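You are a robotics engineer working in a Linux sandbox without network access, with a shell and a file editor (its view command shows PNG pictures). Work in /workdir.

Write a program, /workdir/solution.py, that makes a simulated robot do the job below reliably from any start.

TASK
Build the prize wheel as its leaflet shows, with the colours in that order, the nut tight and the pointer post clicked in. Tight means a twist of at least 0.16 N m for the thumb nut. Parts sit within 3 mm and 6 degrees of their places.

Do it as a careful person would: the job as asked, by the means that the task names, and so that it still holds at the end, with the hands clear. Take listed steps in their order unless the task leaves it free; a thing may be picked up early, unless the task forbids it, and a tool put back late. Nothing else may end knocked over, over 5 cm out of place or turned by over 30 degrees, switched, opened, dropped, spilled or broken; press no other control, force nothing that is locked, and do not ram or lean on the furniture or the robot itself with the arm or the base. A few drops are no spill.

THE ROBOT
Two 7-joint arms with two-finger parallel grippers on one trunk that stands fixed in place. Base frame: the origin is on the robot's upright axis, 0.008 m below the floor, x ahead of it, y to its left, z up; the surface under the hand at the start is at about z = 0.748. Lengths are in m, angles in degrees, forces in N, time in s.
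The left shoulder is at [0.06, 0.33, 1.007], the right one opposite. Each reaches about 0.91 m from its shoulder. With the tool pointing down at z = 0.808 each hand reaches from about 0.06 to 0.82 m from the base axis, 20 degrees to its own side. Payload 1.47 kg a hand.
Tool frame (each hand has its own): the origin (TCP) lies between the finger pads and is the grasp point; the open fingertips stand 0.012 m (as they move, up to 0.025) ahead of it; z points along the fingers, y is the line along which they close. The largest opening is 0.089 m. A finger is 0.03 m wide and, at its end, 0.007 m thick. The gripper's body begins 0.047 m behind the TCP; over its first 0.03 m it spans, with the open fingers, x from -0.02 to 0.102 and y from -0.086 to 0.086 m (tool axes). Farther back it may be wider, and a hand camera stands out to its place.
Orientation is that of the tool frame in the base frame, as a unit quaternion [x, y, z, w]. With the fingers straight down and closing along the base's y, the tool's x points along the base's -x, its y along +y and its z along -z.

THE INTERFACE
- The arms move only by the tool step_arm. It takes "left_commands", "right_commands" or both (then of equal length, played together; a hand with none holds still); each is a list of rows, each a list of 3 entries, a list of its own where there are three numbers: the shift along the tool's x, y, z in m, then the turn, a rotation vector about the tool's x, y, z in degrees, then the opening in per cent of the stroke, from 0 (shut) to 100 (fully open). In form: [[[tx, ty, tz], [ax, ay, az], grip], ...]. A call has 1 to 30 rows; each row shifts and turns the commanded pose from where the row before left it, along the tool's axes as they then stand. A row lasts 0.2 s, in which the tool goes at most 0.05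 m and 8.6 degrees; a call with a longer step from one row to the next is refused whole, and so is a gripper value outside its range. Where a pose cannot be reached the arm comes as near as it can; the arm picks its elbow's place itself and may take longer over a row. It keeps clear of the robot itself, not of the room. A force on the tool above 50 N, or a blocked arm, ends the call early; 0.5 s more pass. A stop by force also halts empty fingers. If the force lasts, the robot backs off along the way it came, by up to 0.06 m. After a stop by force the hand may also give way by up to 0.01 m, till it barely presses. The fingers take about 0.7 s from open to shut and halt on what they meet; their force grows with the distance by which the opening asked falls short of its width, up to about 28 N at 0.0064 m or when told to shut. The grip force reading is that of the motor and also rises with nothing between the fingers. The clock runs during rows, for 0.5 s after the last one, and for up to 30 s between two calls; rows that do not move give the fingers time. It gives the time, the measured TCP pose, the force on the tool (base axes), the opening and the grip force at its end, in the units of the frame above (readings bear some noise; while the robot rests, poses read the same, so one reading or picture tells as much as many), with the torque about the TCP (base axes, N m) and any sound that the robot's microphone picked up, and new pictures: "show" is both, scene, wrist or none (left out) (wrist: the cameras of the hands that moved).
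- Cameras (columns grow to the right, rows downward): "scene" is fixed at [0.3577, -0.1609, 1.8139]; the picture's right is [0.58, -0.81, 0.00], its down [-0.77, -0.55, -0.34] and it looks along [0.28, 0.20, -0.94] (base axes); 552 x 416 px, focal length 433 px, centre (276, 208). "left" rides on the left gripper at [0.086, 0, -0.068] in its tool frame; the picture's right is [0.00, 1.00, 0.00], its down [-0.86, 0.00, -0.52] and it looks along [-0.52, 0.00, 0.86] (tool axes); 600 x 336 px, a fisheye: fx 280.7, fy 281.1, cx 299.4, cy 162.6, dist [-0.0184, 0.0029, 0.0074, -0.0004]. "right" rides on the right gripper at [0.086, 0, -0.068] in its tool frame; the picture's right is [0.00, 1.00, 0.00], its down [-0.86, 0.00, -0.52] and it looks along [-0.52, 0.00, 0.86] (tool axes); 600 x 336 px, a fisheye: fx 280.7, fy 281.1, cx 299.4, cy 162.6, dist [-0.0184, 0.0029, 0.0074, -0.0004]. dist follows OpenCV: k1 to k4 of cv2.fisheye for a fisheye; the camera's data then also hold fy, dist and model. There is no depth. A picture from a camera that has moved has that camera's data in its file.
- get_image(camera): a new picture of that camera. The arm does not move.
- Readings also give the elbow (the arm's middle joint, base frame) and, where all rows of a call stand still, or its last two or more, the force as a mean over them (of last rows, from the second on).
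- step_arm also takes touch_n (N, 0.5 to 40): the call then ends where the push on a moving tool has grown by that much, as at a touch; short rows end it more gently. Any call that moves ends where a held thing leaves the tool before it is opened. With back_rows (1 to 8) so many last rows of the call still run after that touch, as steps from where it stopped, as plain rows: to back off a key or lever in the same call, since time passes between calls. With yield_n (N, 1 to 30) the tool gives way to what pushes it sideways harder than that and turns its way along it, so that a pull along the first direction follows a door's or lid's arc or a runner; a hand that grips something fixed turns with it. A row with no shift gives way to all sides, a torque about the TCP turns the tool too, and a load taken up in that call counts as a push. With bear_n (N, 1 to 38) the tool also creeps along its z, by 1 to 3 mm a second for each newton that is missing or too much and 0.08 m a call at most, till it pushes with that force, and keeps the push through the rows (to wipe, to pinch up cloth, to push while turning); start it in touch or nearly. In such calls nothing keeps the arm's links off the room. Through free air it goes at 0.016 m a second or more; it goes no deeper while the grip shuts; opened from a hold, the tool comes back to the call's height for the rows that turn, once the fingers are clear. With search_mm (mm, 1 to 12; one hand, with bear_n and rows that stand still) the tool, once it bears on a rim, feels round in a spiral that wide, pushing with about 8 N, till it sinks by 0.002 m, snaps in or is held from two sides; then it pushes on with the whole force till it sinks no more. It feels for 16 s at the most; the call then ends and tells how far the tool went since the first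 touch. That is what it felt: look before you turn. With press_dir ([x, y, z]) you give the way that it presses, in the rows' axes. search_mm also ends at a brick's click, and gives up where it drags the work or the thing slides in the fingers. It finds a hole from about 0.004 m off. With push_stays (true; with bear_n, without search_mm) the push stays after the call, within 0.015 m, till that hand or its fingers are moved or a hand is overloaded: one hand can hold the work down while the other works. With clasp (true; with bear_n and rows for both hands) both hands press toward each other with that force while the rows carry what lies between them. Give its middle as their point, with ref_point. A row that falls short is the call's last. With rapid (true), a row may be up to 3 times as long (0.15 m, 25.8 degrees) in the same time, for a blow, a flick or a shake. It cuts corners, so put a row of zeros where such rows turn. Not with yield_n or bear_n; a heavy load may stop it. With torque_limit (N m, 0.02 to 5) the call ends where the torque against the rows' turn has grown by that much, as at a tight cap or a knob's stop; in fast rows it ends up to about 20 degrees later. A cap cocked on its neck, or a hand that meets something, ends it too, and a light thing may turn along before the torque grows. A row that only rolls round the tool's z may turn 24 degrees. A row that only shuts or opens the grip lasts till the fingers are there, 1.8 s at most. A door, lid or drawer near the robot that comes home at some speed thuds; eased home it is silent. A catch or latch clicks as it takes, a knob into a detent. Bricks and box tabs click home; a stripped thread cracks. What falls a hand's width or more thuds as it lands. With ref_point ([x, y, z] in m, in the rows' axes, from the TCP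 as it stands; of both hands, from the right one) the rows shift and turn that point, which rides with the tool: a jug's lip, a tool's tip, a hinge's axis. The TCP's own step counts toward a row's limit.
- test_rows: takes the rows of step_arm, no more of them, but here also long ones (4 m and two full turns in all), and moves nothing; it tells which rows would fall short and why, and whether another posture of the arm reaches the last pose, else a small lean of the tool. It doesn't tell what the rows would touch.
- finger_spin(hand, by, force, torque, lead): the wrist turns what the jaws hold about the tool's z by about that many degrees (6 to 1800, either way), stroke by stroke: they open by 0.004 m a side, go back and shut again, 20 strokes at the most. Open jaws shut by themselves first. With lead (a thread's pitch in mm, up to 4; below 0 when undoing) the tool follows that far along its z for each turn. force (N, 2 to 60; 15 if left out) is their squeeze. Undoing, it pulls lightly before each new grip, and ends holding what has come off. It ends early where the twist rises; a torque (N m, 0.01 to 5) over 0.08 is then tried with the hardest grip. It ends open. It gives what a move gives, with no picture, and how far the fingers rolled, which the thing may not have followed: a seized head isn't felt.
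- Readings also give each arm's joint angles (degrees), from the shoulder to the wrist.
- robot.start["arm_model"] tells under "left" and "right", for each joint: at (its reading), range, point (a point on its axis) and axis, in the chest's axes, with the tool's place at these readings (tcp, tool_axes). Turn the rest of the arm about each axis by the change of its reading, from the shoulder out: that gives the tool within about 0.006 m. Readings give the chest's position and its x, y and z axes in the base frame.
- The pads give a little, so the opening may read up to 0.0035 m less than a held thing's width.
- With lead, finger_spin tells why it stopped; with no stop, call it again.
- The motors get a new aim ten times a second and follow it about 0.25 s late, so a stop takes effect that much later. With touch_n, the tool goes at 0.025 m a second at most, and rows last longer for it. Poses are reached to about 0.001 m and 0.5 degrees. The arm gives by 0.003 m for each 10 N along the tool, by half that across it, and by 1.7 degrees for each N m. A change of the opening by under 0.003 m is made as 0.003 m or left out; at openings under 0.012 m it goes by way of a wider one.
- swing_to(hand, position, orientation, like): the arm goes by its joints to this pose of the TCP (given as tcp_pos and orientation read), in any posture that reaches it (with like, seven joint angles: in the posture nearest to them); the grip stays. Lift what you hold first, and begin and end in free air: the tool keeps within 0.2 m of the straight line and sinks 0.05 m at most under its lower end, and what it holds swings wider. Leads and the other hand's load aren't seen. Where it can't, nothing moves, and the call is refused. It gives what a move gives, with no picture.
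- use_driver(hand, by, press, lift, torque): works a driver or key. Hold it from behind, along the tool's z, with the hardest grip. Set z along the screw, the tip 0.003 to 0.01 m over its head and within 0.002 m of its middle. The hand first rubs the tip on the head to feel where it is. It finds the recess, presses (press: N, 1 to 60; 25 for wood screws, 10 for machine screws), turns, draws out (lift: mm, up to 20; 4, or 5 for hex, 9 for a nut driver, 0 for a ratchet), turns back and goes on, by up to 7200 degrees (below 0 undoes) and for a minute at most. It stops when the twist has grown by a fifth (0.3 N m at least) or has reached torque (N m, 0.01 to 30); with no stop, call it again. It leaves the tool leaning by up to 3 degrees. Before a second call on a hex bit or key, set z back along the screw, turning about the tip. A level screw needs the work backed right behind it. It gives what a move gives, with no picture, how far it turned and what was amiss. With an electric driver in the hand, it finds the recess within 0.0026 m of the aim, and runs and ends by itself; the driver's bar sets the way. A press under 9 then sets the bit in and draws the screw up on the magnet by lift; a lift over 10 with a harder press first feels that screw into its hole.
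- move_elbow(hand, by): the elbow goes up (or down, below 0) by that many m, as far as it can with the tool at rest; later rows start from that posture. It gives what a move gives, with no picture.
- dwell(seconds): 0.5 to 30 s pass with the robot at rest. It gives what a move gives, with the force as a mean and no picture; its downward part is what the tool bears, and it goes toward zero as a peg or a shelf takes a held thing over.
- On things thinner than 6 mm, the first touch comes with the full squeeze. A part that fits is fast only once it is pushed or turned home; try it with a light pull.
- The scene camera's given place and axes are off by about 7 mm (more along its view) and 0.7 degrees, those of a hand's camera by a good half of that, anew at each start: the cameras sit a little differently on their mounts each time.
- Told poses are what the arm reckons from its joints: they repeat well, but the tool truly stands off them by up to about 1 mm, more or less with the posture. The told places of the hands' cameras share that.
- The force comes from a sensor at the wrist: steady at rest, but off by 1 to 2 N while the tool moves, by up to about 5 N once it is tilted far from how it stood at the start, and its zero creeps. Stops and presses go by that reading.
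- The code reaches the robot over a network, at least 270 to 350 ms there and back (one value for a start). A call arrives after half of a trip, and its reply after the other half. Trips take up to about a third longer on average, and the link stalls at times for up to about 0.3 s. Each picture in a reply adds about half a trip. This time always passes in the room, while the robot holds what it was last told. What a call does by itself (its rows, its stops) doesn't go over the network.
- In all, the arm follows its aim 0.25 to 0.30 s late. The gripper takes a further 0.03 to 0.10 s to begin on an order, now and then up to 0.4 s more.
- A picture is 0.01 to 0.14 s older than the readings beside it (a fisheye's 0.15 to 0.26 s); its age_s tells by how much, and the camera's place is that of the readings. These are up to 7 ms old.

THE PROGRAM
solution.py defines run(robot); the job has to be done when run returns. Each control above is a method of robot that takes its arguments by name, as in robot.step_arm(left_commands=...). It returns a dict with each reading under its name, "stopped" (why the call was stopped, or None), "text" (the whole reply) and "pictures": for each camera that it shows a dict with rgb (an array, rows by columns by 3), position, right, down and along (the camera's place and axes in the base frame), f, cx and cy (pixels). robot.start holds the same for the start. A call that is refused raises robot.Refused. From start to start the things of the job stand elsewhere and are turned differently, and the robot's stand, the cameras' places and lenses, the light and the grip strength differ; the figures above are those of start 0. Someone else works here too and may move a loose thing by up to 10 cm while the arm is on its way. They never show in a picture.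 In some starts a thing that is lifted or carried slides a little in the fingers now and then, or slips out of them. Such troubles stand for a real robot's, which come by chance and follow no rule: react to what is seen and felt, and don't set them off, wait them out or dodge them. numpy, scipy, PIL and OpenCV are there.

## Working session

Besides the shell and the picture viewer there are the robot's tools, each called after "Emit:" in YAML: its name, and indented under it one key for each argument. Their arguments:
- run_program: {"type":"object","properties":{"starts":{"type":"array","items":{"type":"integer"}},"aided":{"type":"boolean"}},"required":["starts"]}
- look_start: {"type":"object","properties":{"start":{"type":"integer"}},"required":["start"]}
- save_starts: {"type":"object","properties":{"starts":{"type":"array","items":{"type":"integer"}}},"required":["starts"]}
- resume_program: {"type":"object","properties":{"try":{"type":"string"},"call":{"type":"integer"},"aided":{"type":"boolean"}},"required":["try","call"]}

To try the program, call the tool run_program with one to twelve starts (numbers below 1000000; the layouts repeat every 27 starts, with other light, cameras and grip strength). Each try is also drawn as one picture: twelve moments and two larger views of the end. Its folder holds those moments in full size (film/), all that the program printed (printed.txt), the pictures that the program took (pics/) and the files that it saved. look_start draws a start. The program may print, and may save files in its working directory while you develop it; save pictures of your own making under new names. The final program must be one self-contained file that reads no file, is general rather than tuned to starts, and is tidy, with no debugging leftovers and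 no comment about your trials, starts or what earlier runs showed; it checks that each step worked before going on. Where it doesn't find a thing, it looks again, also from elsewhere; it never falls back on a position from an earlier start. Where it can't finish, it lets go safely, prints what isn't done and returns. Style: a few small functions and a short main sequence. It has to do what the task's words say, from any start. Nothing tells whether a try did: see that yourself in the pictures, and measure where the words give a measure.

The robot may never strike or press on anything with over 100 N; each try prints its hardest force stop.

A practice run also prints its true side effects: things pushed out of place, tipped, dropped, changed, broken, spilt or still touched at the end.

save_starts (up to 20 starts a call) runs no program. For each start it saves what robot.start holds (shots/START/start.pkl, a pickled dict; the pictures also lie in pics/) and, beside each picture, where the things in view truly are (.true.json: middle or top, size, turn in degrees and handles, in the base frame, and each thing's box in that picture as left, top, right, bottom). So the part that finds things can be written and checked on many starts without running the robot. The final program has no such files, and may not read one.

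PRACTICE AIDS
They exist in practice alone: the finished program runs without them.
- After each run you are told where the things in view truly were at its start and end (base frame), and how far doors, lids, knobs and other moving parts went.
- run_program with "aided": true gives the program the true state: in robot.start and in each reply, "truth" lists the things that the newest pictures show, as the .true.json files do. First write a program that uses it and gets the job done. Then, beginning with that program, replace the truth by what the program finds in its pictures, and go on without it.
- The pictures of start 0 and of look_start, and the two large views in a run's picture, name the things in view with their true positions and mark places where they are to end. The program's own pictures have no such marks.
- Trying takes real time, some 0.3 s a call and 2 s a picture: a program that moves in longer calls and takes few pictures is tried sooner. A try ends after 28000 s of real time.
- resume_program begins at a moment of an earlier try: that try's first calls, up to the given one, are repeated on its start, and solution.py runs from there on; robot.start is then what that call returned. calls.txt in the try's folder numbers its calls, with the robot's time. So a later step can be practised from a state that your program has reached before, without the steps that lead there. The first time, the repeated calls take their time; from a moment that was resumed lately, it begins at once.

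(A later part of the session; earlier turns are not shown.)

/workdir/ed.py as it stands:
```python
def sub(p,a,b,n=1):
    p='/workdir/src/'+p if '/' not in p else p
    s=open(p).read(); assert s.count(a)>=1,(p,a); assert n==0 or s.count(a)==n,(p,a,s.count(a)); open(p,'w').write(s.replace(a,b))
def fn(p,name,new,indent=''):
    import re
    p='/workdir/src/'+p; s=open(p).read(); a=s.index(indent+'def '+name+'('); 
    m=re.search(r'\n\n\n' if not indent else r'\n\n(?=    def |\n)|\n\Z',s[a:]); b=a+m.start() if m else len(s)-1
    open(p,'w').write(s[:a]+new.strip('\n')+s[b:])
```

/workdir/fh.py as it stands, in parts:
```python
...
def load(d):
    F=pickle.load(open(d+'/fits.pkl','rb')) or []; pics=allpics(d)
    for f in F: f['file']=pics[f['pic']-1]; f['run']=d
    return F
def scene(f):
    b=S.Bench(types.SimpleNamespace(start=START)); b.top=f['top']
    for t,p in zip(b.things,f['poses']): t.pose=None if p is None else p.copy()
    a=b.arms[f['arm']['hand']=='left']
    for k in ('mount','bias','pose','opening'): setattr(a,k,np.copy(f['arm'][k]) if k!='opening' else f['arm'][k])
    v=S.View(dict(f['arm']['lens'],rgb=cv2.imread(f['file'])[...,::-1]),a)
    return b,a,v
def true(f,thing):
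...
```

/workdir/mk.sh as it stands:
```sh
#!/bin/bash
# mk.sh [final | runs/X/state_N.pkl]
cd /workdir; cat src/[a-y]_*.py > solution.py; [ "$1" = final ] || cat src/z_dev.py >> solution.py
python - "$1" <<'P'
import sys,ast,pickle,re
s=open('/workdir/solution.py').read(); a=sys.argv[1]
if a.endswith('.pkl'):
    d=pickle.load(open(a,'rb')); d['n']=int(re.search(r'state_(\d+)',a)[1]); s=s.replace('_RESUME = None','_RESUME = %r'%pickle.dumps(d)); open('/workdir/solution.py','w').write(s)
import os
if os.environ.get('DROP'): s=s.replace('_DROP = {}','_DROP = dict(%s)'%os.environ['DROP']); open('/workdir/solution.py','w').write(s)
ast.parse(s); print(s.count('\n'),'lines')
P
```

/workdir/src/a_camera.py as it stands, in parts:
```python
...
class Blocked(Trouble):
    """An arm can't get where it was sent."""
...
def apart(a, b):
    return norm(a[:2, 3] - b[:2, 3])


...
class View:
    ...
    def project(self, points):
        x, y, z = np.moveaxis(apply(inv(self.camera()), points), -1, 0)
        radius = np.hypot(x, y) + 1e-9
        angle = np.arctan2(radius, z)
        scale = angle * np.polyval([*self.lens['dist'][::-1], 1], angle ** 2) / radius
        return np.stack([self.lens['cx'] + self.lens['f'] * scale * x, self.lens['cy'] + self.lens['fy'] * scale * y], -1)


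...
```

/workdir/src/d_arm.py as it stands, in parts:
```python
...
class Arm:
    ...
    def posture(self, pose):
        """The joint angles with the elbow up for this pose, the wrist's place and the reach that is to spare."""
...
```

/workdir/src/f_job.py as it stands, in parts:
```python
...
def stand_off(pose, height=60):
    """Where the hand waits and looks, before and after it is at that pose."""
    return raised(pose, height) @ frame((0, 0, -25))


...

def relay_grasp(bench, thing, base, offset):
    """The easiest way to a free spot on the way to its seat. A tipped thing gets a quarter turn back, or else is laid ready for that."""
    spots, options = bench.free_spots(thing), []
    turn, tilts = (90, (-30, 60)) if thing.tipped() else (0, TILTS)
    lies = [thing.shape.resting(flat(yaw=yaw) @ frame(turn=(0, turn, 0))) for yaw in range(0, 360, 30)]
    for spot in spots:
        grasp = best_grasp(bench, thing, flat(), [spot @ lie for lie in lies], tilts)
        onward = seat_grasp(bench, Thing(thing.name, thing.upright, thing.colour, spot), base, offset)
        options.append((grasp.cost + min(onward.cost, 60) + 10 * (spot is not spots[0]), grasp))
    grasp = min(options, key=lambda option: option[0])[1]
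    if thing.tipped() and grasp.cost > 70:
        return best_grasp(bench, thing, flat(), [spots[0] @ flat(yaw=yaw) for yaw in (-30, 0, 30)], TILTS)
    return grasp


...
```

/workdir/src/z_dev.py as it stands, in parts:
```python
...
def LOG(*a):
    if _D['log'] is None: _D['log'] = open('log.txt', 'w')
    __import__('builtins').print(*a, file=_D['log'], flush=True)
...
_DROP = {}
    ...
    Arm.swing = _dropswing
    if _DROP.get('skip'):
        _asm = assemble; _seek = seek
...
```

```bash
cd /workdir && python - <<'E'
from ed import *
fn('f_job.py','strain','''
def strain(arm, pose):
    """What speaks against a pose: a stretched arm, a wrist rolled or bent far or near the trunk, a tool leaning out of the arm's plane.

    With the wrist nearly straight or bent back, such a lean swings the elbow out.
    """
    joints, wrist, spare = arm.posture(pose)
    roll, sideways, spare = abs(joints[6]), abs(arm.sideways(pose)), min(spare, arm.posture(stand_off(pose))[2] + 2)
    if spare < 4 or roll > 160:
        return np.inf
    excesses = (25 - spare) / 2, (roll - 125) / 5, -joints[5] / 6, (285 - norm(wrist[:2])) / 3, 60 * (sideways - 0.35)
    return roll / 100 + (3 if joints[5] > 5 else 20) * sideways + sum(max(excess, 0) for excess in excesses)
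''')
E
./mk.sh final; python lint.py; python t_rel2.py | grep -v "relay [0-9] \|relay 1[0-2] "
```

```text
1383 lines
unused set()
long []
27
0 red wedge [871 131] direct 43 relay 28 l 40 -> [500  10] side -0.10 wrist 362 pitch -30 | on 9 ('l', 0) 0.7s
0 green wedge [739 306] direct inf relay 13 l -10 -> [500  10] side 0.14 wrist 441 pitch 49 | on 12 ('r', 0) 1.8s
1 nut [849 174] direct inf relay 18 l 30 -> [500   0] side -0.07 wrist 375 pitch -11 | on 9 ('l', 0) 1.8s
2 blue wedge [898 265] direct inf relay 33 l 40 -> [460  10] side 0.10 wrist 312 pitch -31 | on 10 ('r', 0) 0.6s
3 green wedge [859 249] direct 62 relay 17 l 30 -> [450 -30] side 0.34 wrist 291 pitch 6 | on 15 ('r', 10) 0.6s
6 pointer [ 826 -304] direct 45 relay 26 r 20 -> [470  10] side -0.06 wrist 355 pitch 5 | on 15 ('r', 20) 1.4s
7 pointer [ 908 -231] direct 102 relay 84 r 50 -> [620 200] side 0.06 wrist 446 pitch -18 | on 8 ('l', 0) 1.2s
12 cover [902 405] direct 49 relay 48 l 50 -> [490 -10] side -0.09 wrist 337 pitch -46 | on 6 ('l', 0) 2.4s
12 pointer [ 883 -186] direct inf relay 74 r 40 -> [460 -10] side 0.11 wrist 335 pitch -31 | on 22 ('l', -10) 1.3s
15 yellow wedge [471 402] direct 63 relay 55 l -10 -> [480 110] side 0.01 wrist 467 pitch 49 | on 8 ('l', 0) 4.2s
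15 nut [859 269] direct inf relay 22 l 30 -> [500  50] side -0.42 wrist 470 pitch 15 | on 9 ('l', 0) 1.8s
16 pointer [ 891 -211] direct 97 relay 99 r 40 -> [480 -10] side 0.09 wrist 346 pitch -32 | on 13 ('l', 20) 1.5s
18 pointer [ 879 -301] direct 295 relay 51 r 40 -> [460  20] side -0.13 wrist 305 pitch -30 | on 16 ('r', 20) 1.4s
19 green wedge [831 297] direct 37 relay 17 l 20 -> [500  40] side 0.11 wrist 379 pitch 8 | on 9 ('r', 0) 0.8s
19 nut [832 103] direct inf relay 54 l 50 -> [500   0] side -0.11 wrist 346 pitch -46 | on 9 ('r', 0) 1.9s
20 pointer [ 806 -276] direct 335 relay 34 r 10 -> [430 -30] side -0.03 wrist 351 pitch 17 | on 15 ('r', 20) 2.0s
21 nut [858 213] direct inf relay 18 l 30 -> [500   0] side 0.06 wrist 358 pitch -10 | on 9 ('r', 0) 1.3s
22 pointer [ 920 -363] direct 194 relay 184 r 50 -> [470   0] side -0.04 wrist 315 pitch -50 | on 17 ('r', 20) 1.5s
23 nut [794 220] direct inf relay 15 l 10 -> [570  30] side 0.09 wrist 471 pitch 30 | on 10 ('r', 0) 2.2s
24 pointer [ 896 -339] direct 287 relay 128 r 50 -> [470  20] side 0.10 wrist 323 pitch -48 | on 11 ('r', 10) 1.7s
25 nut [869 131] direct inf relay 26 l 40 -> [500   0] side -0.09 wrist 359 pitch -29 | on 9 ('r', 0) 1.2s
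```

```bash
cd /workdir && python - <<'E'
from ed import *
sub('f_job.py','(3 if joints[5] > 5 else 20) * sideways','np.interp(joints[5], (5, 30), (20, 3)) * sideways')
sub('z_dev.py',"    if _DROP.get('skip'):","""    if _DROP.get('refuse'):
        _sd = set_down; _sw2 = Arm.swing
        def set_down(b, arm, goal):
            _left.setdefault('zone', goal @ inv(arm.hold)); _sd(b, arm, goal)
        def _refswing(self, pose):
            if self.load and 'zone' in _left and apart(pose, _left['zone']) < 50 and pose[2, 2] > -.9:
                LOG('FAKE REFUSAL', pose[:3, 3]); raise Blocked('fake refusal')
            _sw2(self, pose)
        Arm.swing = _refswing
    if _DROP.get('skip'):""")
E
python t_rel2.py | awk '{s=$0; sub(/.*side /,"",s); if (s+0>0.2 || s+0<-0.2) print}'; DROP='refuse=1' ./mk.sh runs/061_start454687/state_360.pkl
```

```text
27
15 nut [859 269] direct inf relay 23 l 30 -> [500  50] side 0.34 wrist 475 pitch 75 | on 9 ('l', 0) 1.7s
1542 lines
```

Emit:
resume_program:
  try: "061_start454687"
  call: 360

```text
start 454687: the program ran to its end; ended at 1097 s after 61 calls; force stops 0; side effects: none; picture: runs/062_start454687/film.png
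truly, at the start (base frame, m): spindle foot middle [0.506, -0.007, 0.773], turned 93.0 degrees; thrust bearing middle [0.761, 0.139, 0.743], turned 72.0 degrees; ribbed disc middle [0.478, -0.268, 0.751], turned 26.0 degrees; red prize wedge middle [0.656, 0.23, 0.75], turned 94.0 degrees; yellow prize wedge middle [0.513, 0.318, 0.75], turned -63.0 degrees; blue prize wedge middle [0.562, 0.14, 0.75], turned -91.0 degrees; green prize wedge middle [0.75, 0.377, 0.75], turned 80.0 degrees; red prize wedge middle [0.67, 0.137, 0.75], turned -83.0 degrees; yellow prize wedge middle [0.534, 0.434, 0.75], turned -159.0 degrees; blue prize wedge middle [0.652, 0.31, 0.75], turned -86.0 degrees; green prize wedge middle [0.543, 0.223, 0.75], turned 94.0 degrees; hub cover middle [0.643, 0.399, 0.747], turned 70.0 degrees; red pointer middle [0.92, -0.217, 0.746], turned 140.0 degrees; thumb nut middle [0.677, 0.04, 0.746], turned 122.0 degrees; pointer post middle [0.768, -0.103, 0.776], turned -86.0 degrees; lane divider middle [0.658, -0.412, 0.77], turned -86.0 degrees
truly, at the end (base frame, m): spindle foot middle [0.506, -0.006, 0.773], turned 93.0 degrees; ribbed disc middle [0.537, -0.004, 0.777], turned 48.0 degrees; red prize wedge middle [0.598, -0.001, 0.781], turned -87.0 degrees; yellow prize wedge middle [0.497, -0.049, 0.781], turned 138.0 degrees; blue prize wedge middle [0.54, -0.066, 0.781], turned -177.0 degrees; green prize wedge middle [0.492, 0.036, 0.781], turned 48.0 degrees; red prize wedge middle [0.476, -0.008, 0.781], turned 93.0 degrees; yellow prize wedge middle [0.578, 0.042, 0.781], turned -42.0 degrees; blue prize wedge middle [0.534, 0.056, 0.781], turned 3.0 degrees; green prize wedge middle [0.583, -0.045, 0.781], turned -132.0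 degrees; hub cover middle [0.537, -0.005, 0.786], turned 74.0 degrees; red pointer middle [0.431, -0.011, 0.81], turned 94.0 degrees; thumb nut middle [0.537, -0.005, 0.804], turned -107.0 degrees; pointer post middle [0.41, -0.012, 0.78], turned -87.0 degrees; blue plug middle [0.338, 0.567, 0.744], turned -176.0 degrees; red plug middle [0.426, 0.577, 0.744], turned -176.0 degrees
372 Mishap: fake refusal
374 Mishap: fake refusal
421 calls 421 cpu 27
```

```bash
cd /workdir && grep "swing\|FAKE" runs/062_start454687/log.txt | sed 's/F \[[^]]*\] Tz [^ ]*//' | tr -s ' ' | cut -c1-100 | sed -n 3,20p; DROP='bearing=1,cover=1,nut=1,post=1,pointer=1,flip=1,skip=1' ./mk.sh
```

```text
 # 364 958.5 swing r [ 789.3 -170.9 871.1] w 88.8 [ 37 45 -30 91 -12 10 45] 
 # 365 960.4 swing r [ 881.6 -219.9 847.4] w 88.8 [ 28 68 -33 56 -14 25 63] 
 # 371 974.4 swing r [ 801.8 -217.8 793.9] w 22.4 [ 42 60 -42 90 -15 0 65] 
 # 372 976.1 swing r [ 705.2 -209.2 797.2] w 22.4 [ 52 50 -42 118 1 -20 41] 
FAKE REFUSAL [ 610.1 -200.4 801.6]
 # 374 981.6 swing r [ 673.7 -206.2 838.1] w 22.4 [ 42 34 -29 128 4 -26 19] 
FAKE REFUSAL [ 642.3 -205.4 819.8]
 # 376 985.7 swing r [ 658.7 -107.6 868.3] w 22.4 [ 53 31 -31 125 8 -20 15] 
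 # 377 987.1 swing r [641.7 -5.9 854.2] w 22.4 [ 59 37 -29 118 10 -18 15] 
 # 378 988.6 swing r [626.7 94. 840.4] w 22.4 [ 63 44 -26 108 11 -15 15] 
 # 379 990.2 swing r [611.6 193.9 801.2] w 22.4 [ 64 56 -23 91 11 -11 16] 
 # 384 1001.8 swing r [561.7 87. 882.4] w 88.8 [ 52 24 -12 115 -4 4 14] 
 # 385 1003.3 swing r [512. -20.9 938.7] w 88.8 [ 40 3 -6 125 1 28 0] 
 # 387 1008.6 swing r [ 461.5 -180.6 981.6] w 88.8 [ 20 -18 1 137 -2 46 9] 
 # 388 1010.5 swing r [ 410.2 -340.5 1024.7] w 88.8 [ -1 -31 0 138 0 65 7] 
 # 389 1013.0 swing r [ 360.6 -499.2 1067.3] w 88.8 [-29 -26 0 125 0 80 0] 
 # 390 1015.5 swing l [ 470.3 330.4 1001.9] w 88.8 [ 0 -20 0 135 -1 54 10] 
 # 391 1017.1 swing l [579.8 161.7 937.5] w 88.8 [ 9 3 9 125 -5 29 9] 
1542 lines
```

Emit:
run_program:
  starts: [2707,2704,2713,2723]
  aided: true

```text
start 2707: the program ran to its end; ended at 1522 s after 626 calls; force stops 0; side effects: none; picture: runs/063_start2707/film.png
truly, at the start (base frame, m): spindle foot middle [0.506, -0.007, 0.777], turned 93.0 degrees; thrust bearing middle [0.761, 0.138, 0.747], turned 72.0 degrees; ribbed disc middle [0.478, -0.268, 0.756], turned 26.0 degrees; red prize wedge middle [0.656, 0.23, 0.755], turned 94.0 degrees; yellow prize wedge middle [0.513, 0.318, 0.755], turned -63.0 degrees; blue prize wedge middle [0.562, 0.14, 0.755], turned -91.0 degrees; green prize wedge middle [0.75, 0.376, 0.755], turned 80.0 degrees; red prize wedge middle [0.67, 0.137, 0.755], turned -83.0 degrees; yellow prize wedge middle [0.534, 0.434, 0.755], turned -159.0 degrees; blue prize wedge middle [0.652, 0.31, 0.755], turned -86.0 degrees; green prize wedge middle [0.543, 0.223, 0.755], turned 94.0 degrees; hub cover middle [0.643, 0.399, 0.751], turned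 70.0 degrees; red pointer middle [0.92, -0.217, 0.75], turned 140.0 degrees; thumb nut middle [0.677, 0.04, 0.75], turned 122.0 degrees; pointer post middle [0.768, -0.104, 0.781], turned -86.0 degrees; red plug middle [0.426, 0.577, 0.749], turned -176.0 degrees
truly, at the end (base frame, m): spindle foot middle [0.506, -0.007, 0.777], turned 93.0 degrees; ribbed disc middle [0.537, -0.005, 0.782], turned 48.0 degrees; red prize wedge middle [0.597, -0.002, 0.786], turned -87.0 degrees; yellow prize wedge middle [0.496, -0.05, 0.786], turned 138.0 degrees; blue prize wedge middle [0.54, -0.066, 0.786], turned -177.0 degrees; green prize wedge middle [0.492, 0.036, 0.786], turned 48.0 degrees; red prize wedge middle [0.476, -0.008, 0.786], turned 93.0 degrees; yellow prize wedge middle [0.578, 0.04, 0.786], turned -42.0 degrees; blue prize wedge middle [0.534, 0.055, 0.786], turned 3.0 degrees; green prize wedge middle [0.582, -0.046, 0.786], turned -132.0 degrees; hub cover middle [0.537, -0.005, 0.79], turned 65.0 degrees; red pointer middle [0.888, -0.272, 0.75], turned 155.0 degrees; thumb nut middle [0.537, -0.005, 0.808], turned 142.0 degrees; pointer post middle [0.41, -0.012, 0.785], turned 93.0 degrees; blue plug middle [0.338, 0.567, 0.748], turned -176.0 degrees; red plug middle [0.426, 0.577, 0.749], turned -176.0 degrees
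580 Mishap: the pointer is out of reach
588 Mishap: the pointer is out of reach
596 Mishap: the pointer is out of reach
604 Mishap: the pointer is out of reach
612 Mishap: the pointer is out of reach
620 Mishap: the pointer is out of reach
620 SKIP pointer
626 calls 626 cpu 208

start 2704: the program ran to its end; ended at 3222 s after 1423 calls; force stops 0; side effects: none; picture: runs/063_start2704/film.png
truly, at the start (base frame, m): spindle foot middle [0.674, -0.187, 0.776], turned -95.0 degrees; thrust bearing middle [0.759, -0.055, 0.746], turned 99.0 degrees; ribbed disc middle [0.482, -0.409, 0.755], turned -96.0 degrees; red prize wedge middle [0.696, 0.033, 0.754], turned 93.0 degrees; yellow prize wedge middle [0.505, 0.079, 0.754], turned -94.0 degrees; blue prize wedge middle [0.588, -0.03, 0.754], turned -95.0 degrees; green prize wedge middle [0.718, 0.228, 0.754], turned 148.0 degrees; red prize wedge middle [0.467, -0.177, 0.754], turned -101.0 degrees; yellow prize wedge middle [0.515, 0.237, 0.754], turned 71.0 degrees; blue prize wedge middle [0.715, 0.12, 0.754], turned -95.0 degrees; green prize wedge middle [0.594, 0.05, 0.754], turned 85.0 degrees; hub cover middle [0.878, 0.132, 0.75], turned 17.0 degrees; red pointer middle [0.697, -0.366, 0.749], turned 5.0 degrees; thumb nut middle [0.675, -0.052, 0.749], turned -74.0 degrees; pointer post middle [0.769, -0.306, 0.78], turned -95.0 degrees; blue plug middle [0.442, 0.42, 0.747], turned 175.0 degrees
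truly, at the end (base frame, m): spindle foot middle [0.674, -0.188, 0.776], turned -95.0 degrees; ribbed disc middle [0.644, -0.185, 0.781], turned -94.0 degrees; red prize wedge middle [0.583, -0.181, 0.785], turned 86.0 degrees; yellow prize wedge middle [0.69, -0.144, 0.785], turned -48.0 degrees; blue prize wedge middle [0.648, -0.124, 0.785], turned -4.0 degrees; green prize wedge middle [0.684, -0.23, 0.785], turned -139.0 degrees; red prize wedge middle [0.705, -0.188, 0.785], turned -93.0 degrees; yellow prize wedge middle [0.598, -0.225, 0.785], turned 131.0 degrees; blue prize wedge middle [0.639, -0.246, 0.785], turned 176.0 degrees; green prize wedge middle [0.603, -0.139, 0.785], turned 42.0 degrees; hub cover middle [0.644, -0.185, 0.803], turned -64.0 degrees; red pointer middle [0.497, 0.002, 0.753], turned -118.0 degrees; thumb nut middle [0.603, -0.084, 0.749], turned 119.0 degrees; pointer post middle [0.77, -0.195, 0.784], turned 85.0 degrees; blue plug middle [0.442, 0.42, 0.747], turned 175.0 degrees; yellow plug middle [0.492, 0.484, 0.748], turned 175.0 degrees
372 Mishap: the cover does not go on
374 Mishap: a part is stuck
473 Mishap: the hand met something above the cover
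583 SKIP cover
1167 SKIP nut
1204 Mishap: a part is stuck
1417 SKIP pointer
1423 calls 1423 cpu 560

start 2713: the program ran to its end; ended at 2565 s after 987 calls; force stops 0; side effects: none; picture: runs/063_start2713/film.png
truly, at the start (base frame, m): spindle foot middle [0.666, -0.015, 0.78], turned -94.0 degrees; thrust bearing middle [0.46, 0.167, 0.75], turned 83.0 degrees; ribbed disc middle [0.567, -0.243, 0.759], turned -95.0 degrees; red prize wedge middle [0.696, 0.213, 0.758], turned 86.0 degrees; yellow prize wedge middle [0.59, 0.312, 0.758], turned -93.0 degrees; blue prize wedge middle [0.574, 0.161, 0.758], turned 64.0 degrees; green prize wedge middle [0.699, 0.412, 0.758], turned 143.0 degrees; red prize wedge middle [0.834, 0.308, 0.758], turned -5.0 degrees; yellow prize wedge middle [0.388, 0.285, 0.758], turned -109.0 degrees; blue prize wedge middle [0.72, 0.295, 0.758], turned -90.0 degrees; green prize wedge middle [0.47, -0.062, 0.758], turned -106.0 degrees; hub cover middle [0.702, 0.126, 0.754], turned 105.0 degrees; red pointer middle [0.783, -0.302, 0.753], turned 158.0 degrees; thumb nut middle [0.482, 0.241, 0.753], turned -76.0 degrees; pointer post middle [0.763, -0.132, 0.784], turned -94.0 degrees
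truly, at the end (base frame, m): spindle foot middle [0.666, -0.015, 0.78], turned -94.0 degrees; ribbed disc middle [0.636, -0.013, 0.785], turned -95.0 degrees; red prize wedge middle [0.697, -0.017, 0.789], turned -94.0 degrees; yellow prize wedge middle [0.682, 0.027, 0.789], turned -49.0 degrees; blue prize wedge middle [0.641, 0.047, 0.789], turned -5.0 degrees; green prize wedge middle [0.676, -0.059, 0.789], turned -140.0 degrees; red prize wedge middle [0.576, -0.008, 0.789], turned 86.0 degrees; yellow prize wedge middle [0.59, -0.053, 0.789], turned 130.0 degrees; blue prize wedge middle [0.632, -0.074, 0.789], turned 175.0 degrees; green prize wedge middle [0.596, 0.033, 0.789], turned 40.0 degrees; hub cover middle [0.636, -0.013, 0.807], turned -49.0 degrees; red pointer middle [0.467, 0.002, 0.757], turned -122.0 degrees; thumb nut middle [0.636, -0.013, 0.811], turned 24.0 degrees; pointer post middle [0.8, 0.012, 0.752], turned -176.0 degrees; blue plug middle [0.425, 0.589, 0.751], turned 176.0 degrees; red plug middle [0.513, 0.588, 0.752], turned 176.0 degrees
362 Mishap: the cover does not go on
400 Mishap: the cover does not go on
410 Mishap: the cover does not go on
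443 Mishap: the cover does not go on
453 Mishap: the cover does not go on
455 Mishap: a part is stuck
455 SKIP cover
505 Mishap: the hand met something above the nut
540 Mishap: the hand met something above the nut
613 Mishap: the nut does not run down tight
679 Mishap: the nut is out of reach
741 Mishap: the nut is out of reach
741 SKIP nut
779 Mishap: the post is out of reach
795 Mishap: the hand met something above the post
804 Mishap: the post is out of reach
815 Mishap: the post is out of reach
831 Mishap: the post is out of reach
847 Mishap: the post is out of reach
847 SKIP post
975 SKIP pointer
987 calls 987 cpu 319

start 2723: the program ran to its end; ended at 1558 s after 661 calls; force stops 0; side effects: none; picture: runs/063_start2723/film.png
truly, at the start (base frame, m): spindle foot middle [0.537, -0.043, 0.77], turned -91.0 degrees; thrust bearing middle [0.695, 0.06, 0.74], turned 5.0 degrees; ribbed disc middle [0.531, -0.294, 0.749], turned 5.0 degrees; red prize wedge middle [0.66, 0.144, 0.748], turned 79.0 degrees; yellow prize wedge middle [0.421, 0.137, 0.748], turned -146.0 degrees; blue prize wedge middle [0.549, 0.129, 0.748], turned -87.0 degrees; green prize wedge middle [0.667, 0.356, 0.748], turned 155.0 degrees; red prize wedge middle [0.844, 0.311, 0.748], turned 131.0 degrees; yellow prize wedge middle [0.558, 0.394, 0.748], turned 177.0 degrees; blue prize wedge middle [0.716, 0.249, 0.748], turned -89.0 degrees; green prize wedge middle [0.402, 0.274, 0.748], turned 179.0 degrees; hub cover middle [0.763, 0.083, 0.744], turned 84.0 degrees; red pointer middle [0.72, -0.368, 0.743], turned -86.0 degrees; thumb nut middle [0.796, 0.219, 0.743], turned -15.0 degrees; pointer post middle [0.748, -0.171, 0.774], turned -91.0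 degrees; yellow plug middle [0.425, 0.602, 0.742], turned 179.0 degrees
truly, at the end (base frame, m): spindle foot middle [0.537, -0.042, 0.77], turned -91.0 degrees; ribbed disc middle [0.507, -0.042, 0.775], turned 0.0 degrees; red prize wedge middle [0.568, -0.042, 0.779], turned -90.0 degrees; yellow prize wedge middle [0.551, 0.002, 0.779], turned -45.0 degrees; blue prize wedge middle [0.508, 0.02, 0.779], turned 0.0 degrees; green prize wedge middle [0.55, -0.084, 0.779], turned -135.0 degrees; red prize wedge middle [0.447, -0.042, 0.779], turned 90.0 degrees; yellow prize wedge middle [0.464, -0.085, 0.779], turned 135.0 degrees; blue prize wedge middle [0.508, -0.103, 0.779], turned -180.0 degrees; green prize wedge middle [0.465, 0.001, 0.779], turned 45.0 degrees; hub cover middle [0.507, -0.042, 0.783], turned 72.0 degrees; red pointer middle [0.613, -0.043, 0.807], turned -91.0 degrees; thumb nut middle [0.507, -0.042, 0.801], turned 48.0 degrees; pointer post middle [0.634, -0.044, 0.778], turned -91.0 degrees; blue plug middle [0.38, 0.535, 0.741], turned 179.0 degrees; red plug middle [0.468, 0.538, 0.742], turned 179.0 degrees
661 calls 661 cpu 162
```

```bash
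cd /workdir; for r in 063_start2704 063_start2713; do echo == $r; sed -n '/assemble cover/,/assemble nut/p' runs/$r/log.txt | grep "DROP\|FIND\|TROUBLE\|< relay\|went since" | tr -s ' ' | sed 's/step_.*F \[/F[/; s/the \(left\|right\) tool went since the first touch/went/' | cut -c1-190 | head -12; ls runs/$r/drop_* | xargs -n1 basename | tr '\n' ' '; done; grep -h "^DROP cover" runs/*/log.txt
```

```text
== 063_start2704
DROP cover 3 5 h 80 err [17.7 35.4 80.7] -0.0 tilt 180
! TROUBLE bring disc the cover slipped out
 FIND cover True shape 0 [742.3 -60. 0. ] 0 lean 0 err [-0.7 1. 0.7] -0.0 tilt 180 [(0.86, 1, 20), (0.71, 1, 6), (0.71, 0, 0), (0.7, 0, 17)]
 # 368 818.6 F[6.3, 0.9, 2.7] Tz -0.02 w 50.4 ['went: [-0.0016, -0.0003, 0.0002]']
 # 370 837.3 F[-1.8, 0.1, 5.1] Tz -0.04 w 50.4 ['went: [0.0003, -0.0006, -0.0002]']
 # 372 856.1 F[4.6, 1.2, 3.4] Tz -0.01 w 50.4 ['went: [-0.0013, 0.0001, 0.0001]']
! TROUBLE lift right a part is stuck
 FIND cover False shape 0 [ 642. -185.5 52.9] -7 lean 1 err [-1. -0.5 0.6] -0.0 tilt 180 [(0.47, 1, 20), (0.46, 1, 20), (0.45, 1, 20), (0.39, 1, 16)]
 FIND cover True shape 1 [ 956.9 -562.4 16.3] -95 lean 34 err [ 313.9 -377.4 -36. ] -119.7 tilt 180 [(0.64, 1, 20), (0.63, 1, 20), (0.6, 1, 20), (0.41, 0, 17)]
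 FIND cover False shape 1 [ 956.9 -562.4 16.3] -95 lean 34 err [ 313.9 -377.4 -36. ] -119.7 tilt 180 [(0.5, 1, 20), (0.48, 1, 20), (0.48, 1, 20), (0.48, 1, 16)]
 FIND cover False shape 1 [ 956.9 -562.4 16.3] -95 lean 34 err [ 313.9 -377.4 -36. ] -119.7 tilt 180 [(0.65, 1, 20), (0.37, 1, 20), (0.37, 1, 20), (0.37, 0, 17)]
 FIND cover False shape 1 [ 956.9 -562.4 16.3] -95 lean 34 err [ 313.9 -377.4 -36. ] -119.7 tilt 180 [(0.48, 1, 20), (0.48, 1, 20), (0.48, 1, 16), (0.44, 1, 20)]
drop_089.jpg drop_1186.jpg drop_1314.jpg drop_338.jpg drop_600.jpg == 063_start2713
DROP cover 3 4 h 95 err [ -45.7 -103.1 94.2] -0.0 tilt 180
! TROUBLE bring disc the cover slipped out
 FIND cover True shape 0 [712.4 161. 0. ] 0 lean 0 err [-1.6 1. -0.5] 0.0 tilt 180 [(0.66, 0, 16), (0.66, 0, 6), (0.66, 0, 0), (0.59, 1, 20)]
 # 358 779.7 F[0.6, 0.4, 0.6] Tz 0.0 w 51.2 ['went: [-0.0003, 0.0007, -0.0049]', 'stopped in row 10 (left hand): it sank and bears again, or is held from two sides; the commanded pose is now
 # 360 785.9 F[1.4, -0.4, 0.9] Tz 0.0 w 51.2 ['went: [-0.0013, 0.0002, 0.0002]', 'stopped in row 10 (left hand): it sank and bears again, or is held from two sides; the commanded pose is now
 # 362 804.9 F[-3.8, 8.0, 6.4] Tz 0.0 w 51.2 ['went: [0.0008, -0.0005, -0.0001]']
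 FIND cover True shape 0 [480.3 -0.5 0. ] 0 lean 0 err [-0.7 -0.5 -0.5] 0.0 tilt 180 [(0.69, 0, 6), (0.68, 0, 16), (0.66, 0, 17), (0.65, 0, 0)]
 # 396 890.7 F[-0.9, 1.6, 5.6] Tz -0.02 w 51.9 ['went: [-0.0011, -0.0008, 0.0001]']
 # 398 897.9 F[0.1, 0.2, 0.7] Tz -0.02 w 51.9 ['went: [0.0007, 0.0007, 0.0]', 'stopped in row 10 (right hand): it sank and bears again, or is held from two sides; the commanded pose is now t
 # 400 904.9 F[-0.4, 0.6, 0.8] Tz -0.02 w 51.9 ['went: [-0.0009, -0.0012, 0.0]', 'stopped in row 10 (right hand): it sank and bears again, or is held from two sides; the commanded pose is no
 # 406 933.2 F[-0.6, 5.8, -0.3] Tz -0.02 w 51.9 ['went: [-0.0007, -0.0008, 0.0002]']
 # 408 945.3 F[-0.1, 0.3, 0.1] Tz -0.02 w 51.9 ['went: [-0.0008, 0.0, 0.0]', 'stopped in row 10 (right hand): it sank and bears again, or is held from two sides; the commanded pose is now th
drop_093.jpg drop_323.jpg drop_475.jpg drop_768.jpg drop_865.jpg DROP cover 0 4 h 95 err [-58.4 -59.8  94.8] -0.0 tilt 0
DROP cover 2 3 h 58 err [ 3.3  1.4 58.2] -0.0 tilt 0
DROP cover 3 5 h 80 err [17.7 35.4 80.7] -0.0 tilt 180
DROP cover 2 5 h 85 err [-13.8 -63.1  85.7] -0.0 tilt 0
DROP cover 3 4 h 95 err [ -45.7 -103.1   94.2] -0.0 tilt 180
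DROP cover 3 5 h 79 err [-35.4 -13.9  79.9] -0.0 tilt 0
```

```bash
cd /workdir && cat > t_cov.py <<'E'
from fh import *
ims=[]
def crop(v,p,k=3,w=110):
    img=cv2.resize(v.lens['rgb'][...,::-1],None,fx=k,fy=k,interpolation=cv2.INTER_CUBIC)
    return cv2.getRectSubPix(img,(w*k,w*k),tuple(map(float,k*v.project(p))))[::-1,::-1].copy()
for d in ('063_start2704','063_start2713','063_start2723'):
    F=[f for f in load('runs/'+d) if f['things']==[11]]; seen=set(); row=[]
    for f in F:
        if f['n'] in seen or len(row)==5: continue
        seen.add(f['n']); b,a,v=scene(f); tr=true(f,b.cover)
        if not tr: continue
        im=crop(v,np.array(tr[1]['centre'])*1000); cv2.putText(im,'%d tilt %d'%(f['n'],tr[1]['tilt']),(5,20),0,.6,(0,0,255),2); row.append(im)
    ims.append(np.hstack(row+[row[0]*0]*(5-len(row))))
cv2.imwrite('m.jpg',np.vstack(ims))
E
python t_cov.py
```

```text
(no output)
```

View /workdir/m.jpg

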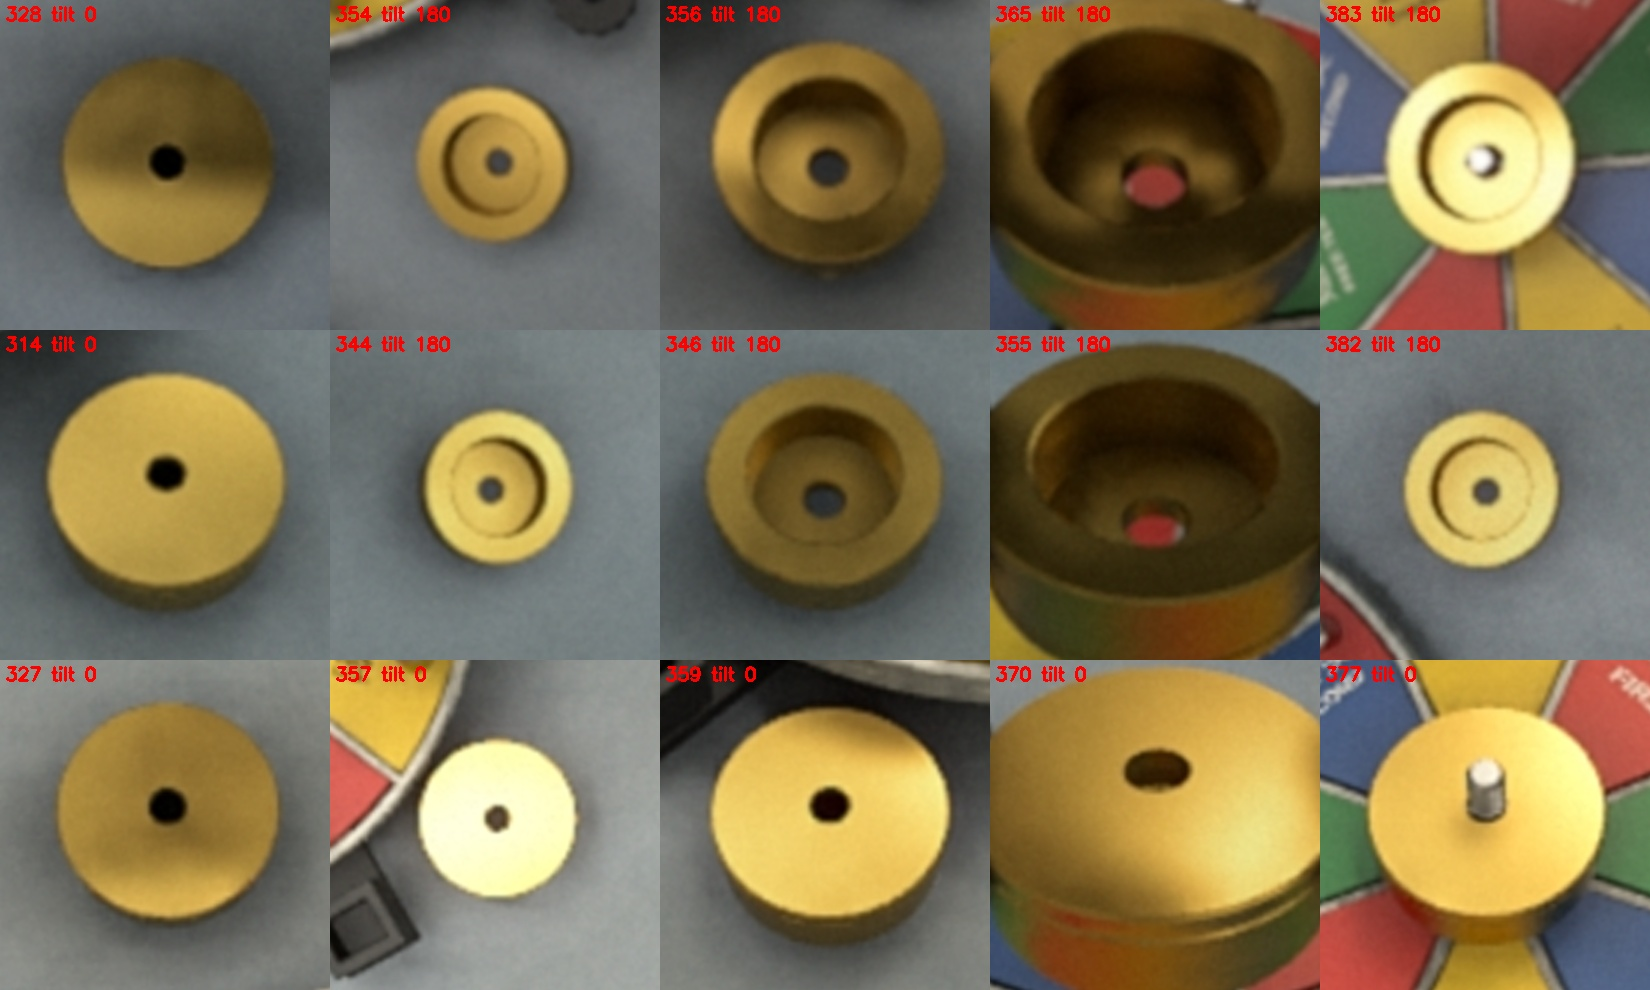

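```bash
cd /workdir && show(){ echo == $1 $2; sed -n "/assemble $2/,/assemble $3/p" runs/$1/log.txt | grep "DROP\|FIND\|TROUBLE\|< relay" | tr -s ' ' | sed 's/ cpu.*//; s/pointer //; s/relay_grasp//' | cut -c1-165 | head -${4:-12}; }; show 063_start2704 nut post 11; show 063_start2704 pointer ZZ 11; show 063_start2713 pointer ZZ 11; show 063_start2713 post pointer 6; show 063_start2707 pointer ZZ 6; show 063_start2707 nut post 8;  show 063_start2723 nut ZZ 16; for d in runs/0{30,38,40,47,48,54,57,58,59,61}_*; do cat $d/printed.txt; done | grep -o "the [a-z ]* slipped out" | sed 's/red \|blue \|green \|yellow //' | sort | uniq -c; ls -d runs/0{30,38,40,47,48,54,57,58,59,61}_* | wc -l
```

```text
== 063_start2704 nut
DROP nut 0 3 h 69 err [89.4 38.5 70. ] 0.0 tilt 180
! TROUBLE bring disc the nut slipped out
 FIND nut False shape 0 [692.3 -46. 69.5] -7 lean 42 err [89.3 38. 70.3] -0.0 tilt 180 [(0.53, 2, 6), (0.51, 1, 18), (0.5, 1, 18), (0.5, 0, 6)]
 FIND nut True shape 1 [259.4 159.3 0. ] -73 lean 0 err [-343.6 243.3 0.7] 78.2 tilt 180 [(0.39, 1, 18), (0.39, 1, 18), (0.39, 1, 16), (0.39, 1, 6)]
 FIND nut False shape 1 [259.4 159.3 0. ] -73 lean 0 err [-343.6 243.3 0.7] 78.2 tilt 180 [(0.46, 1, 6), (0.45, 1, 18), (0.44, 1, 18), (0.44, 1, 18)]
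 FIND nut True shape 1 [251.5 103.9 17.4] -85 lean 18 err [-351.5 187.9 18.1] 65.8 tilt 180 [(0.67, 1, 18), (0.67, 1, 18), (0.67, 1, 18), (0.67, 1, 18)]
 FIND nut False shape 1 [251.5 103.9 17.4] -85 lean 18 err [-351.5 187.9 18.1] 65.8 tilt 180 [(0.49, 1, 18), (0.45, 1, 6), (0.44, 1, 18), (0.4, 1, 18)]
 FIND nut True shape 1 [257.9 213.9 0. ] -64 lean 0 err [-345.1 297.9 0.7] 87.3 tilt 180 [(0.38, 1, 18), (0.36, 1, 34), (0.35, 1, 6), (0.32, 1, 18)]
 FIND nut True shape 1 [259.5 125.4 0. ] 177 lean 0 err [-343.5 209.4 0.7] -31.5 tilt 180 [(0.46, 1, 6), (0.45, 1, 34), (0.41, 1, 18), (0.4, 1, 18)]
<  nut disc 43.3 ('left', 180, -30)
 FIND nut False shape 1 [260.9 126. 0. ] 177 lean 0 err [-342.1 210. 0.7] -31.5 tilt 180 [(0.49, 1, 18), (0.46, 1, 6), (0.45, 1, 18), (0.44, 1, 18)]
== 063_start2704 pointer
DROP 0 3 h 68 err [60.8 70.7 68.2] -144.8 tilt 90
! TROUBLE bring foot the slipped out
 FIND True shape 2 [ 658.9 -410.5 0. ] -130 lean 0 err [ 9.7 12.2 0.7] 178.7 tilt 90 [(0.46, 2, 7), (0.44, 2, 16), (0.43, 2, 6), (0.38, 2, 0)]
<  foot 4.0 ('right', 180, 0)
 FIND True shape 2 [499.7 0.7 0. ] -30 lean 0 err [-15.1 8.5 0.7] 178.9 tilt 90 [(0.44, 2, 6), (0.42, 2, 16), (0.42, 2, 0), (0.39, 2, 20)]
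<  foot 1.6 ('right', 0, 0)
 FIND True shape 2 [500.3 1.3 0. ] -30 lean 0 err [-14.6 8.8 0.7] 178.5 tilt 90 [(0.43, 2, 6), (0.41, 2, 16), (0.39, 2, 34), (0.39, 2, 20)]
<  foot 1.6 ('right', 0, 0)
 FIND True shape 2 [500. -0.7 0. ] -30 lean 0 err [-14.7 9.2 0.7] 179.4 tilt 90 [(0.41, 2, 6), (0.4, 2, 34), (0.4, 2, 16), (0.39, 2, 12)]
<  foot 1.6 ('right', 0, 0)
 FIND True shape 2 [500.4 0.5 0. ] -29 lean 0 err [-14.5 8. 0.7] 178.6 tilt 90 [(0.43, 2, 6), (0.41, 2, 34), (0.41, 2, 16), (0.4, 2, 0)]
== 063_start2713 pointer
<  foot 9.0 ('right', 0, 10)
DROP 0 3 h 67 err [ 33.2 -33.9 66.8] 125.1 tilt 90
! TROUBLE set_down right the slipped out
 FIND True shape 1 [ 768.5 -297.3 0. ] 128 lean 0 err [ 9.7 -12.5 -0.5] -178.7 tilt 90 [(0.48, 1, 6), (0.43, 1, 7), (0.42, 1, 16), (0.41, 1, 0)]
<  foot 9.5 ('right', 180, 10)
 FIND True shape 1 [470.5 2. 0. ] -30 lean 0 err [-13.7 11.7 -0.5] -178.0 tilt 90 [(0.54, 1, 16), (0.52, 1, 9), (0.45, 1, 12), (0.45, 1, 6)]
<  foot 0.5 ('left', 0, 0)
 FIND True shape 1 [471.5 3.7 0. ] -30 lean 0 err [-14.7 11.5 -0.5] -178.1 tilt 90 [(0.54, 1, 16), (0.5, 1, 9), (0.45, 1, 24), (0.43, 1, 12)]
<  foot 0.5 ('left', 0, 0)
 FIND True shape 1 [472. 2.4 0. ] -30 lean 0 err [-14.2 11.2 -0.5] -178.0 tilt 90 [(0.56, 1, 16), (0.49, 1, 9), (0.45, 3, 19), (0.45, 1, 24)]
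<  foot 0.5 ('left', 0, 0)
== 063_start2713 post
DROP post 2 5 h 52 err [-28.1 1.1 51.5] 82.0 tilt 90
! TROUBLE bring foot the post slipped out
 FIND post True shape 1 [787.6 -13.9 0. ] -86 lean 0 err [-1.4 3.1 -0.5] -0.5 tilt 90 [(0.69, 1, 16), (0.69, 1, 6), (0.68, 1, 20), (0.67, 1, 17)]
<  post foot inf None
! TROUBLE fetch post foot the post is out of reach
 FIND post True shape 1 [791. -13.5 -2. ] -86 lean 16 err [ 2. 3.5 -2.5] -0.3 tilt 90 [(0.73, 1, 16), (0.73, 1, 13), (0.73, 1, 6), (0.72, 1, 17)]
== 063_start2707 pointer
<  foot 87.5 ('right', -72, 50)
DROP 0 3 h 62 err [21.9 54.7 62.3] 2.9 tilt 180
! TROUBLE set_down right the slipped out
 FIND True shape 4 [ 896. -253.1 0. ] 66 lean 0 err [16.6 37.3 0.3] 0.7 tilt 180 [(0.65, 0, 6), (0.64, 0, 17), (0.63, 0, 17), (0.63, 0, 17)]
<  foot inf None
! TROUBLE fetch foot the pointer is out of reach
== 063_start2707 nut
DROP nut 1 3 h 70 err [-3. 60.3 76.4] 0.0 tilt 90
! TROUBLE bring disc the nut slipped out
 FIND nut True shape 1 [689.5 -39.1 0. ] 175 lean 0 err [ 2.5 -1.1 6.3] -179.7 tilt 90 [(0.68, 1, 6), (0.67, 1, 18), (0.67, 1, 16), (0.67, 1, 0)]
<  nut disc 6.7 ('right', 180, 0)
 FIND nut True shape 1 [400.5 50.6 0. ] -30 lean 0 err [-2.5 0.6 6.3] -179.9 tilt 90 [(0.59, 1, 6), (0.58, 1, 0), (0.57, 1, 18), (0.57, 1, 18)]
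<  nut disc 66.2 ('right', 180, -30)
 FIND nut True shape 0 [ 613.6 -205.6 0. ] 0 lean 0 err [-0.4 0.4 0.3] -0.0 tilt 0 [(0.76, 2, 17), (0.76, 2, 17), (0.75, 2, 17), (0.75, 2, 17)]
== 063_start2723 nut
<  nut disc 15.1 ('left', 15, 10)
DROP nut 2 3 h 74 err [-13.6 -7.7 75. ] 0.0 tilt 0
! TROUBLE bring disc the nut slipped out
 FIND nut True shape 0 [497.2 91.4 0. ] 0 lean 0 err [-0.8 1.4 0.7] 0.0 tilt 0 [(0.75, 2, 17), (0.74, 2, 17), (0.74, 2, 17), (0.73, 2, 17)]
DROP post 3 4 h 52 err [-53.4 39.7 52.7] -60.7 tilt 90
! TROUBLE bring foot the post slipped out
 FIND post True shape 2 [688.4 -75.7 0. ] 150 lean 0 err [2.4 0.3 0.7] -89.9 tilt 90 [(0.72, 2, 14), (0.72, 2, 12), (0.7, 2, 17), (0.69, 2, 17)]
<  post foot 4.7 ('right', 0, 0)
 FIND post True shape 2 [450.9 120.7 0. ] 30 lean 0 err [-3.1 -0.3 0.7] -89.9 tilt 90 [(0.76, 2, 17), (0.76, 2, 14), (0.75, 2, 21), (0.75, 2, 12)]
<  post foot 58.3 ('right', 0, 60)
 FIND post True shape 0 [446.9 127.9 0. ] 29 lean 0 err [-0.1 1.9 0.7] -0.6 tilt 0 [(0.58, 0, 0), (0.45, 2, 6), (0.44, 2, 12), (0.43, 2, 22)]
DROP 1 3 h 71 err [37.9 0.8 71.4] -142.3 tilt 180
! TROUBLE bring foot the slipped out
 FIND True shape 4 [ 709.9 -273.8 0. ] -46 lean 0 err [ 27.8 -27.7 0.7] 0.6 tilt 180 [(0.65, 2, 20), (0.64, 4, 17), (0.64, 4, 17), (0.63, 4, 17)]
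<  foot 51.5 ('right', 180, -30)
 FIND True shape 3 [ 606.9 -205.9 0. ] -157 lean 0 err [-21.7 -8.2 0.7] -1.0 tilt 90 [(0.41, 3, 16), (0.41, 3, 16), (0.41, 3, 6), (0.39, 3, 0)]
      4 the bearing slipped out
      3 the disc slipped out
      2 the pointer slipped out
      2 the post slipped out
     18 the wedge slipped out
110
```

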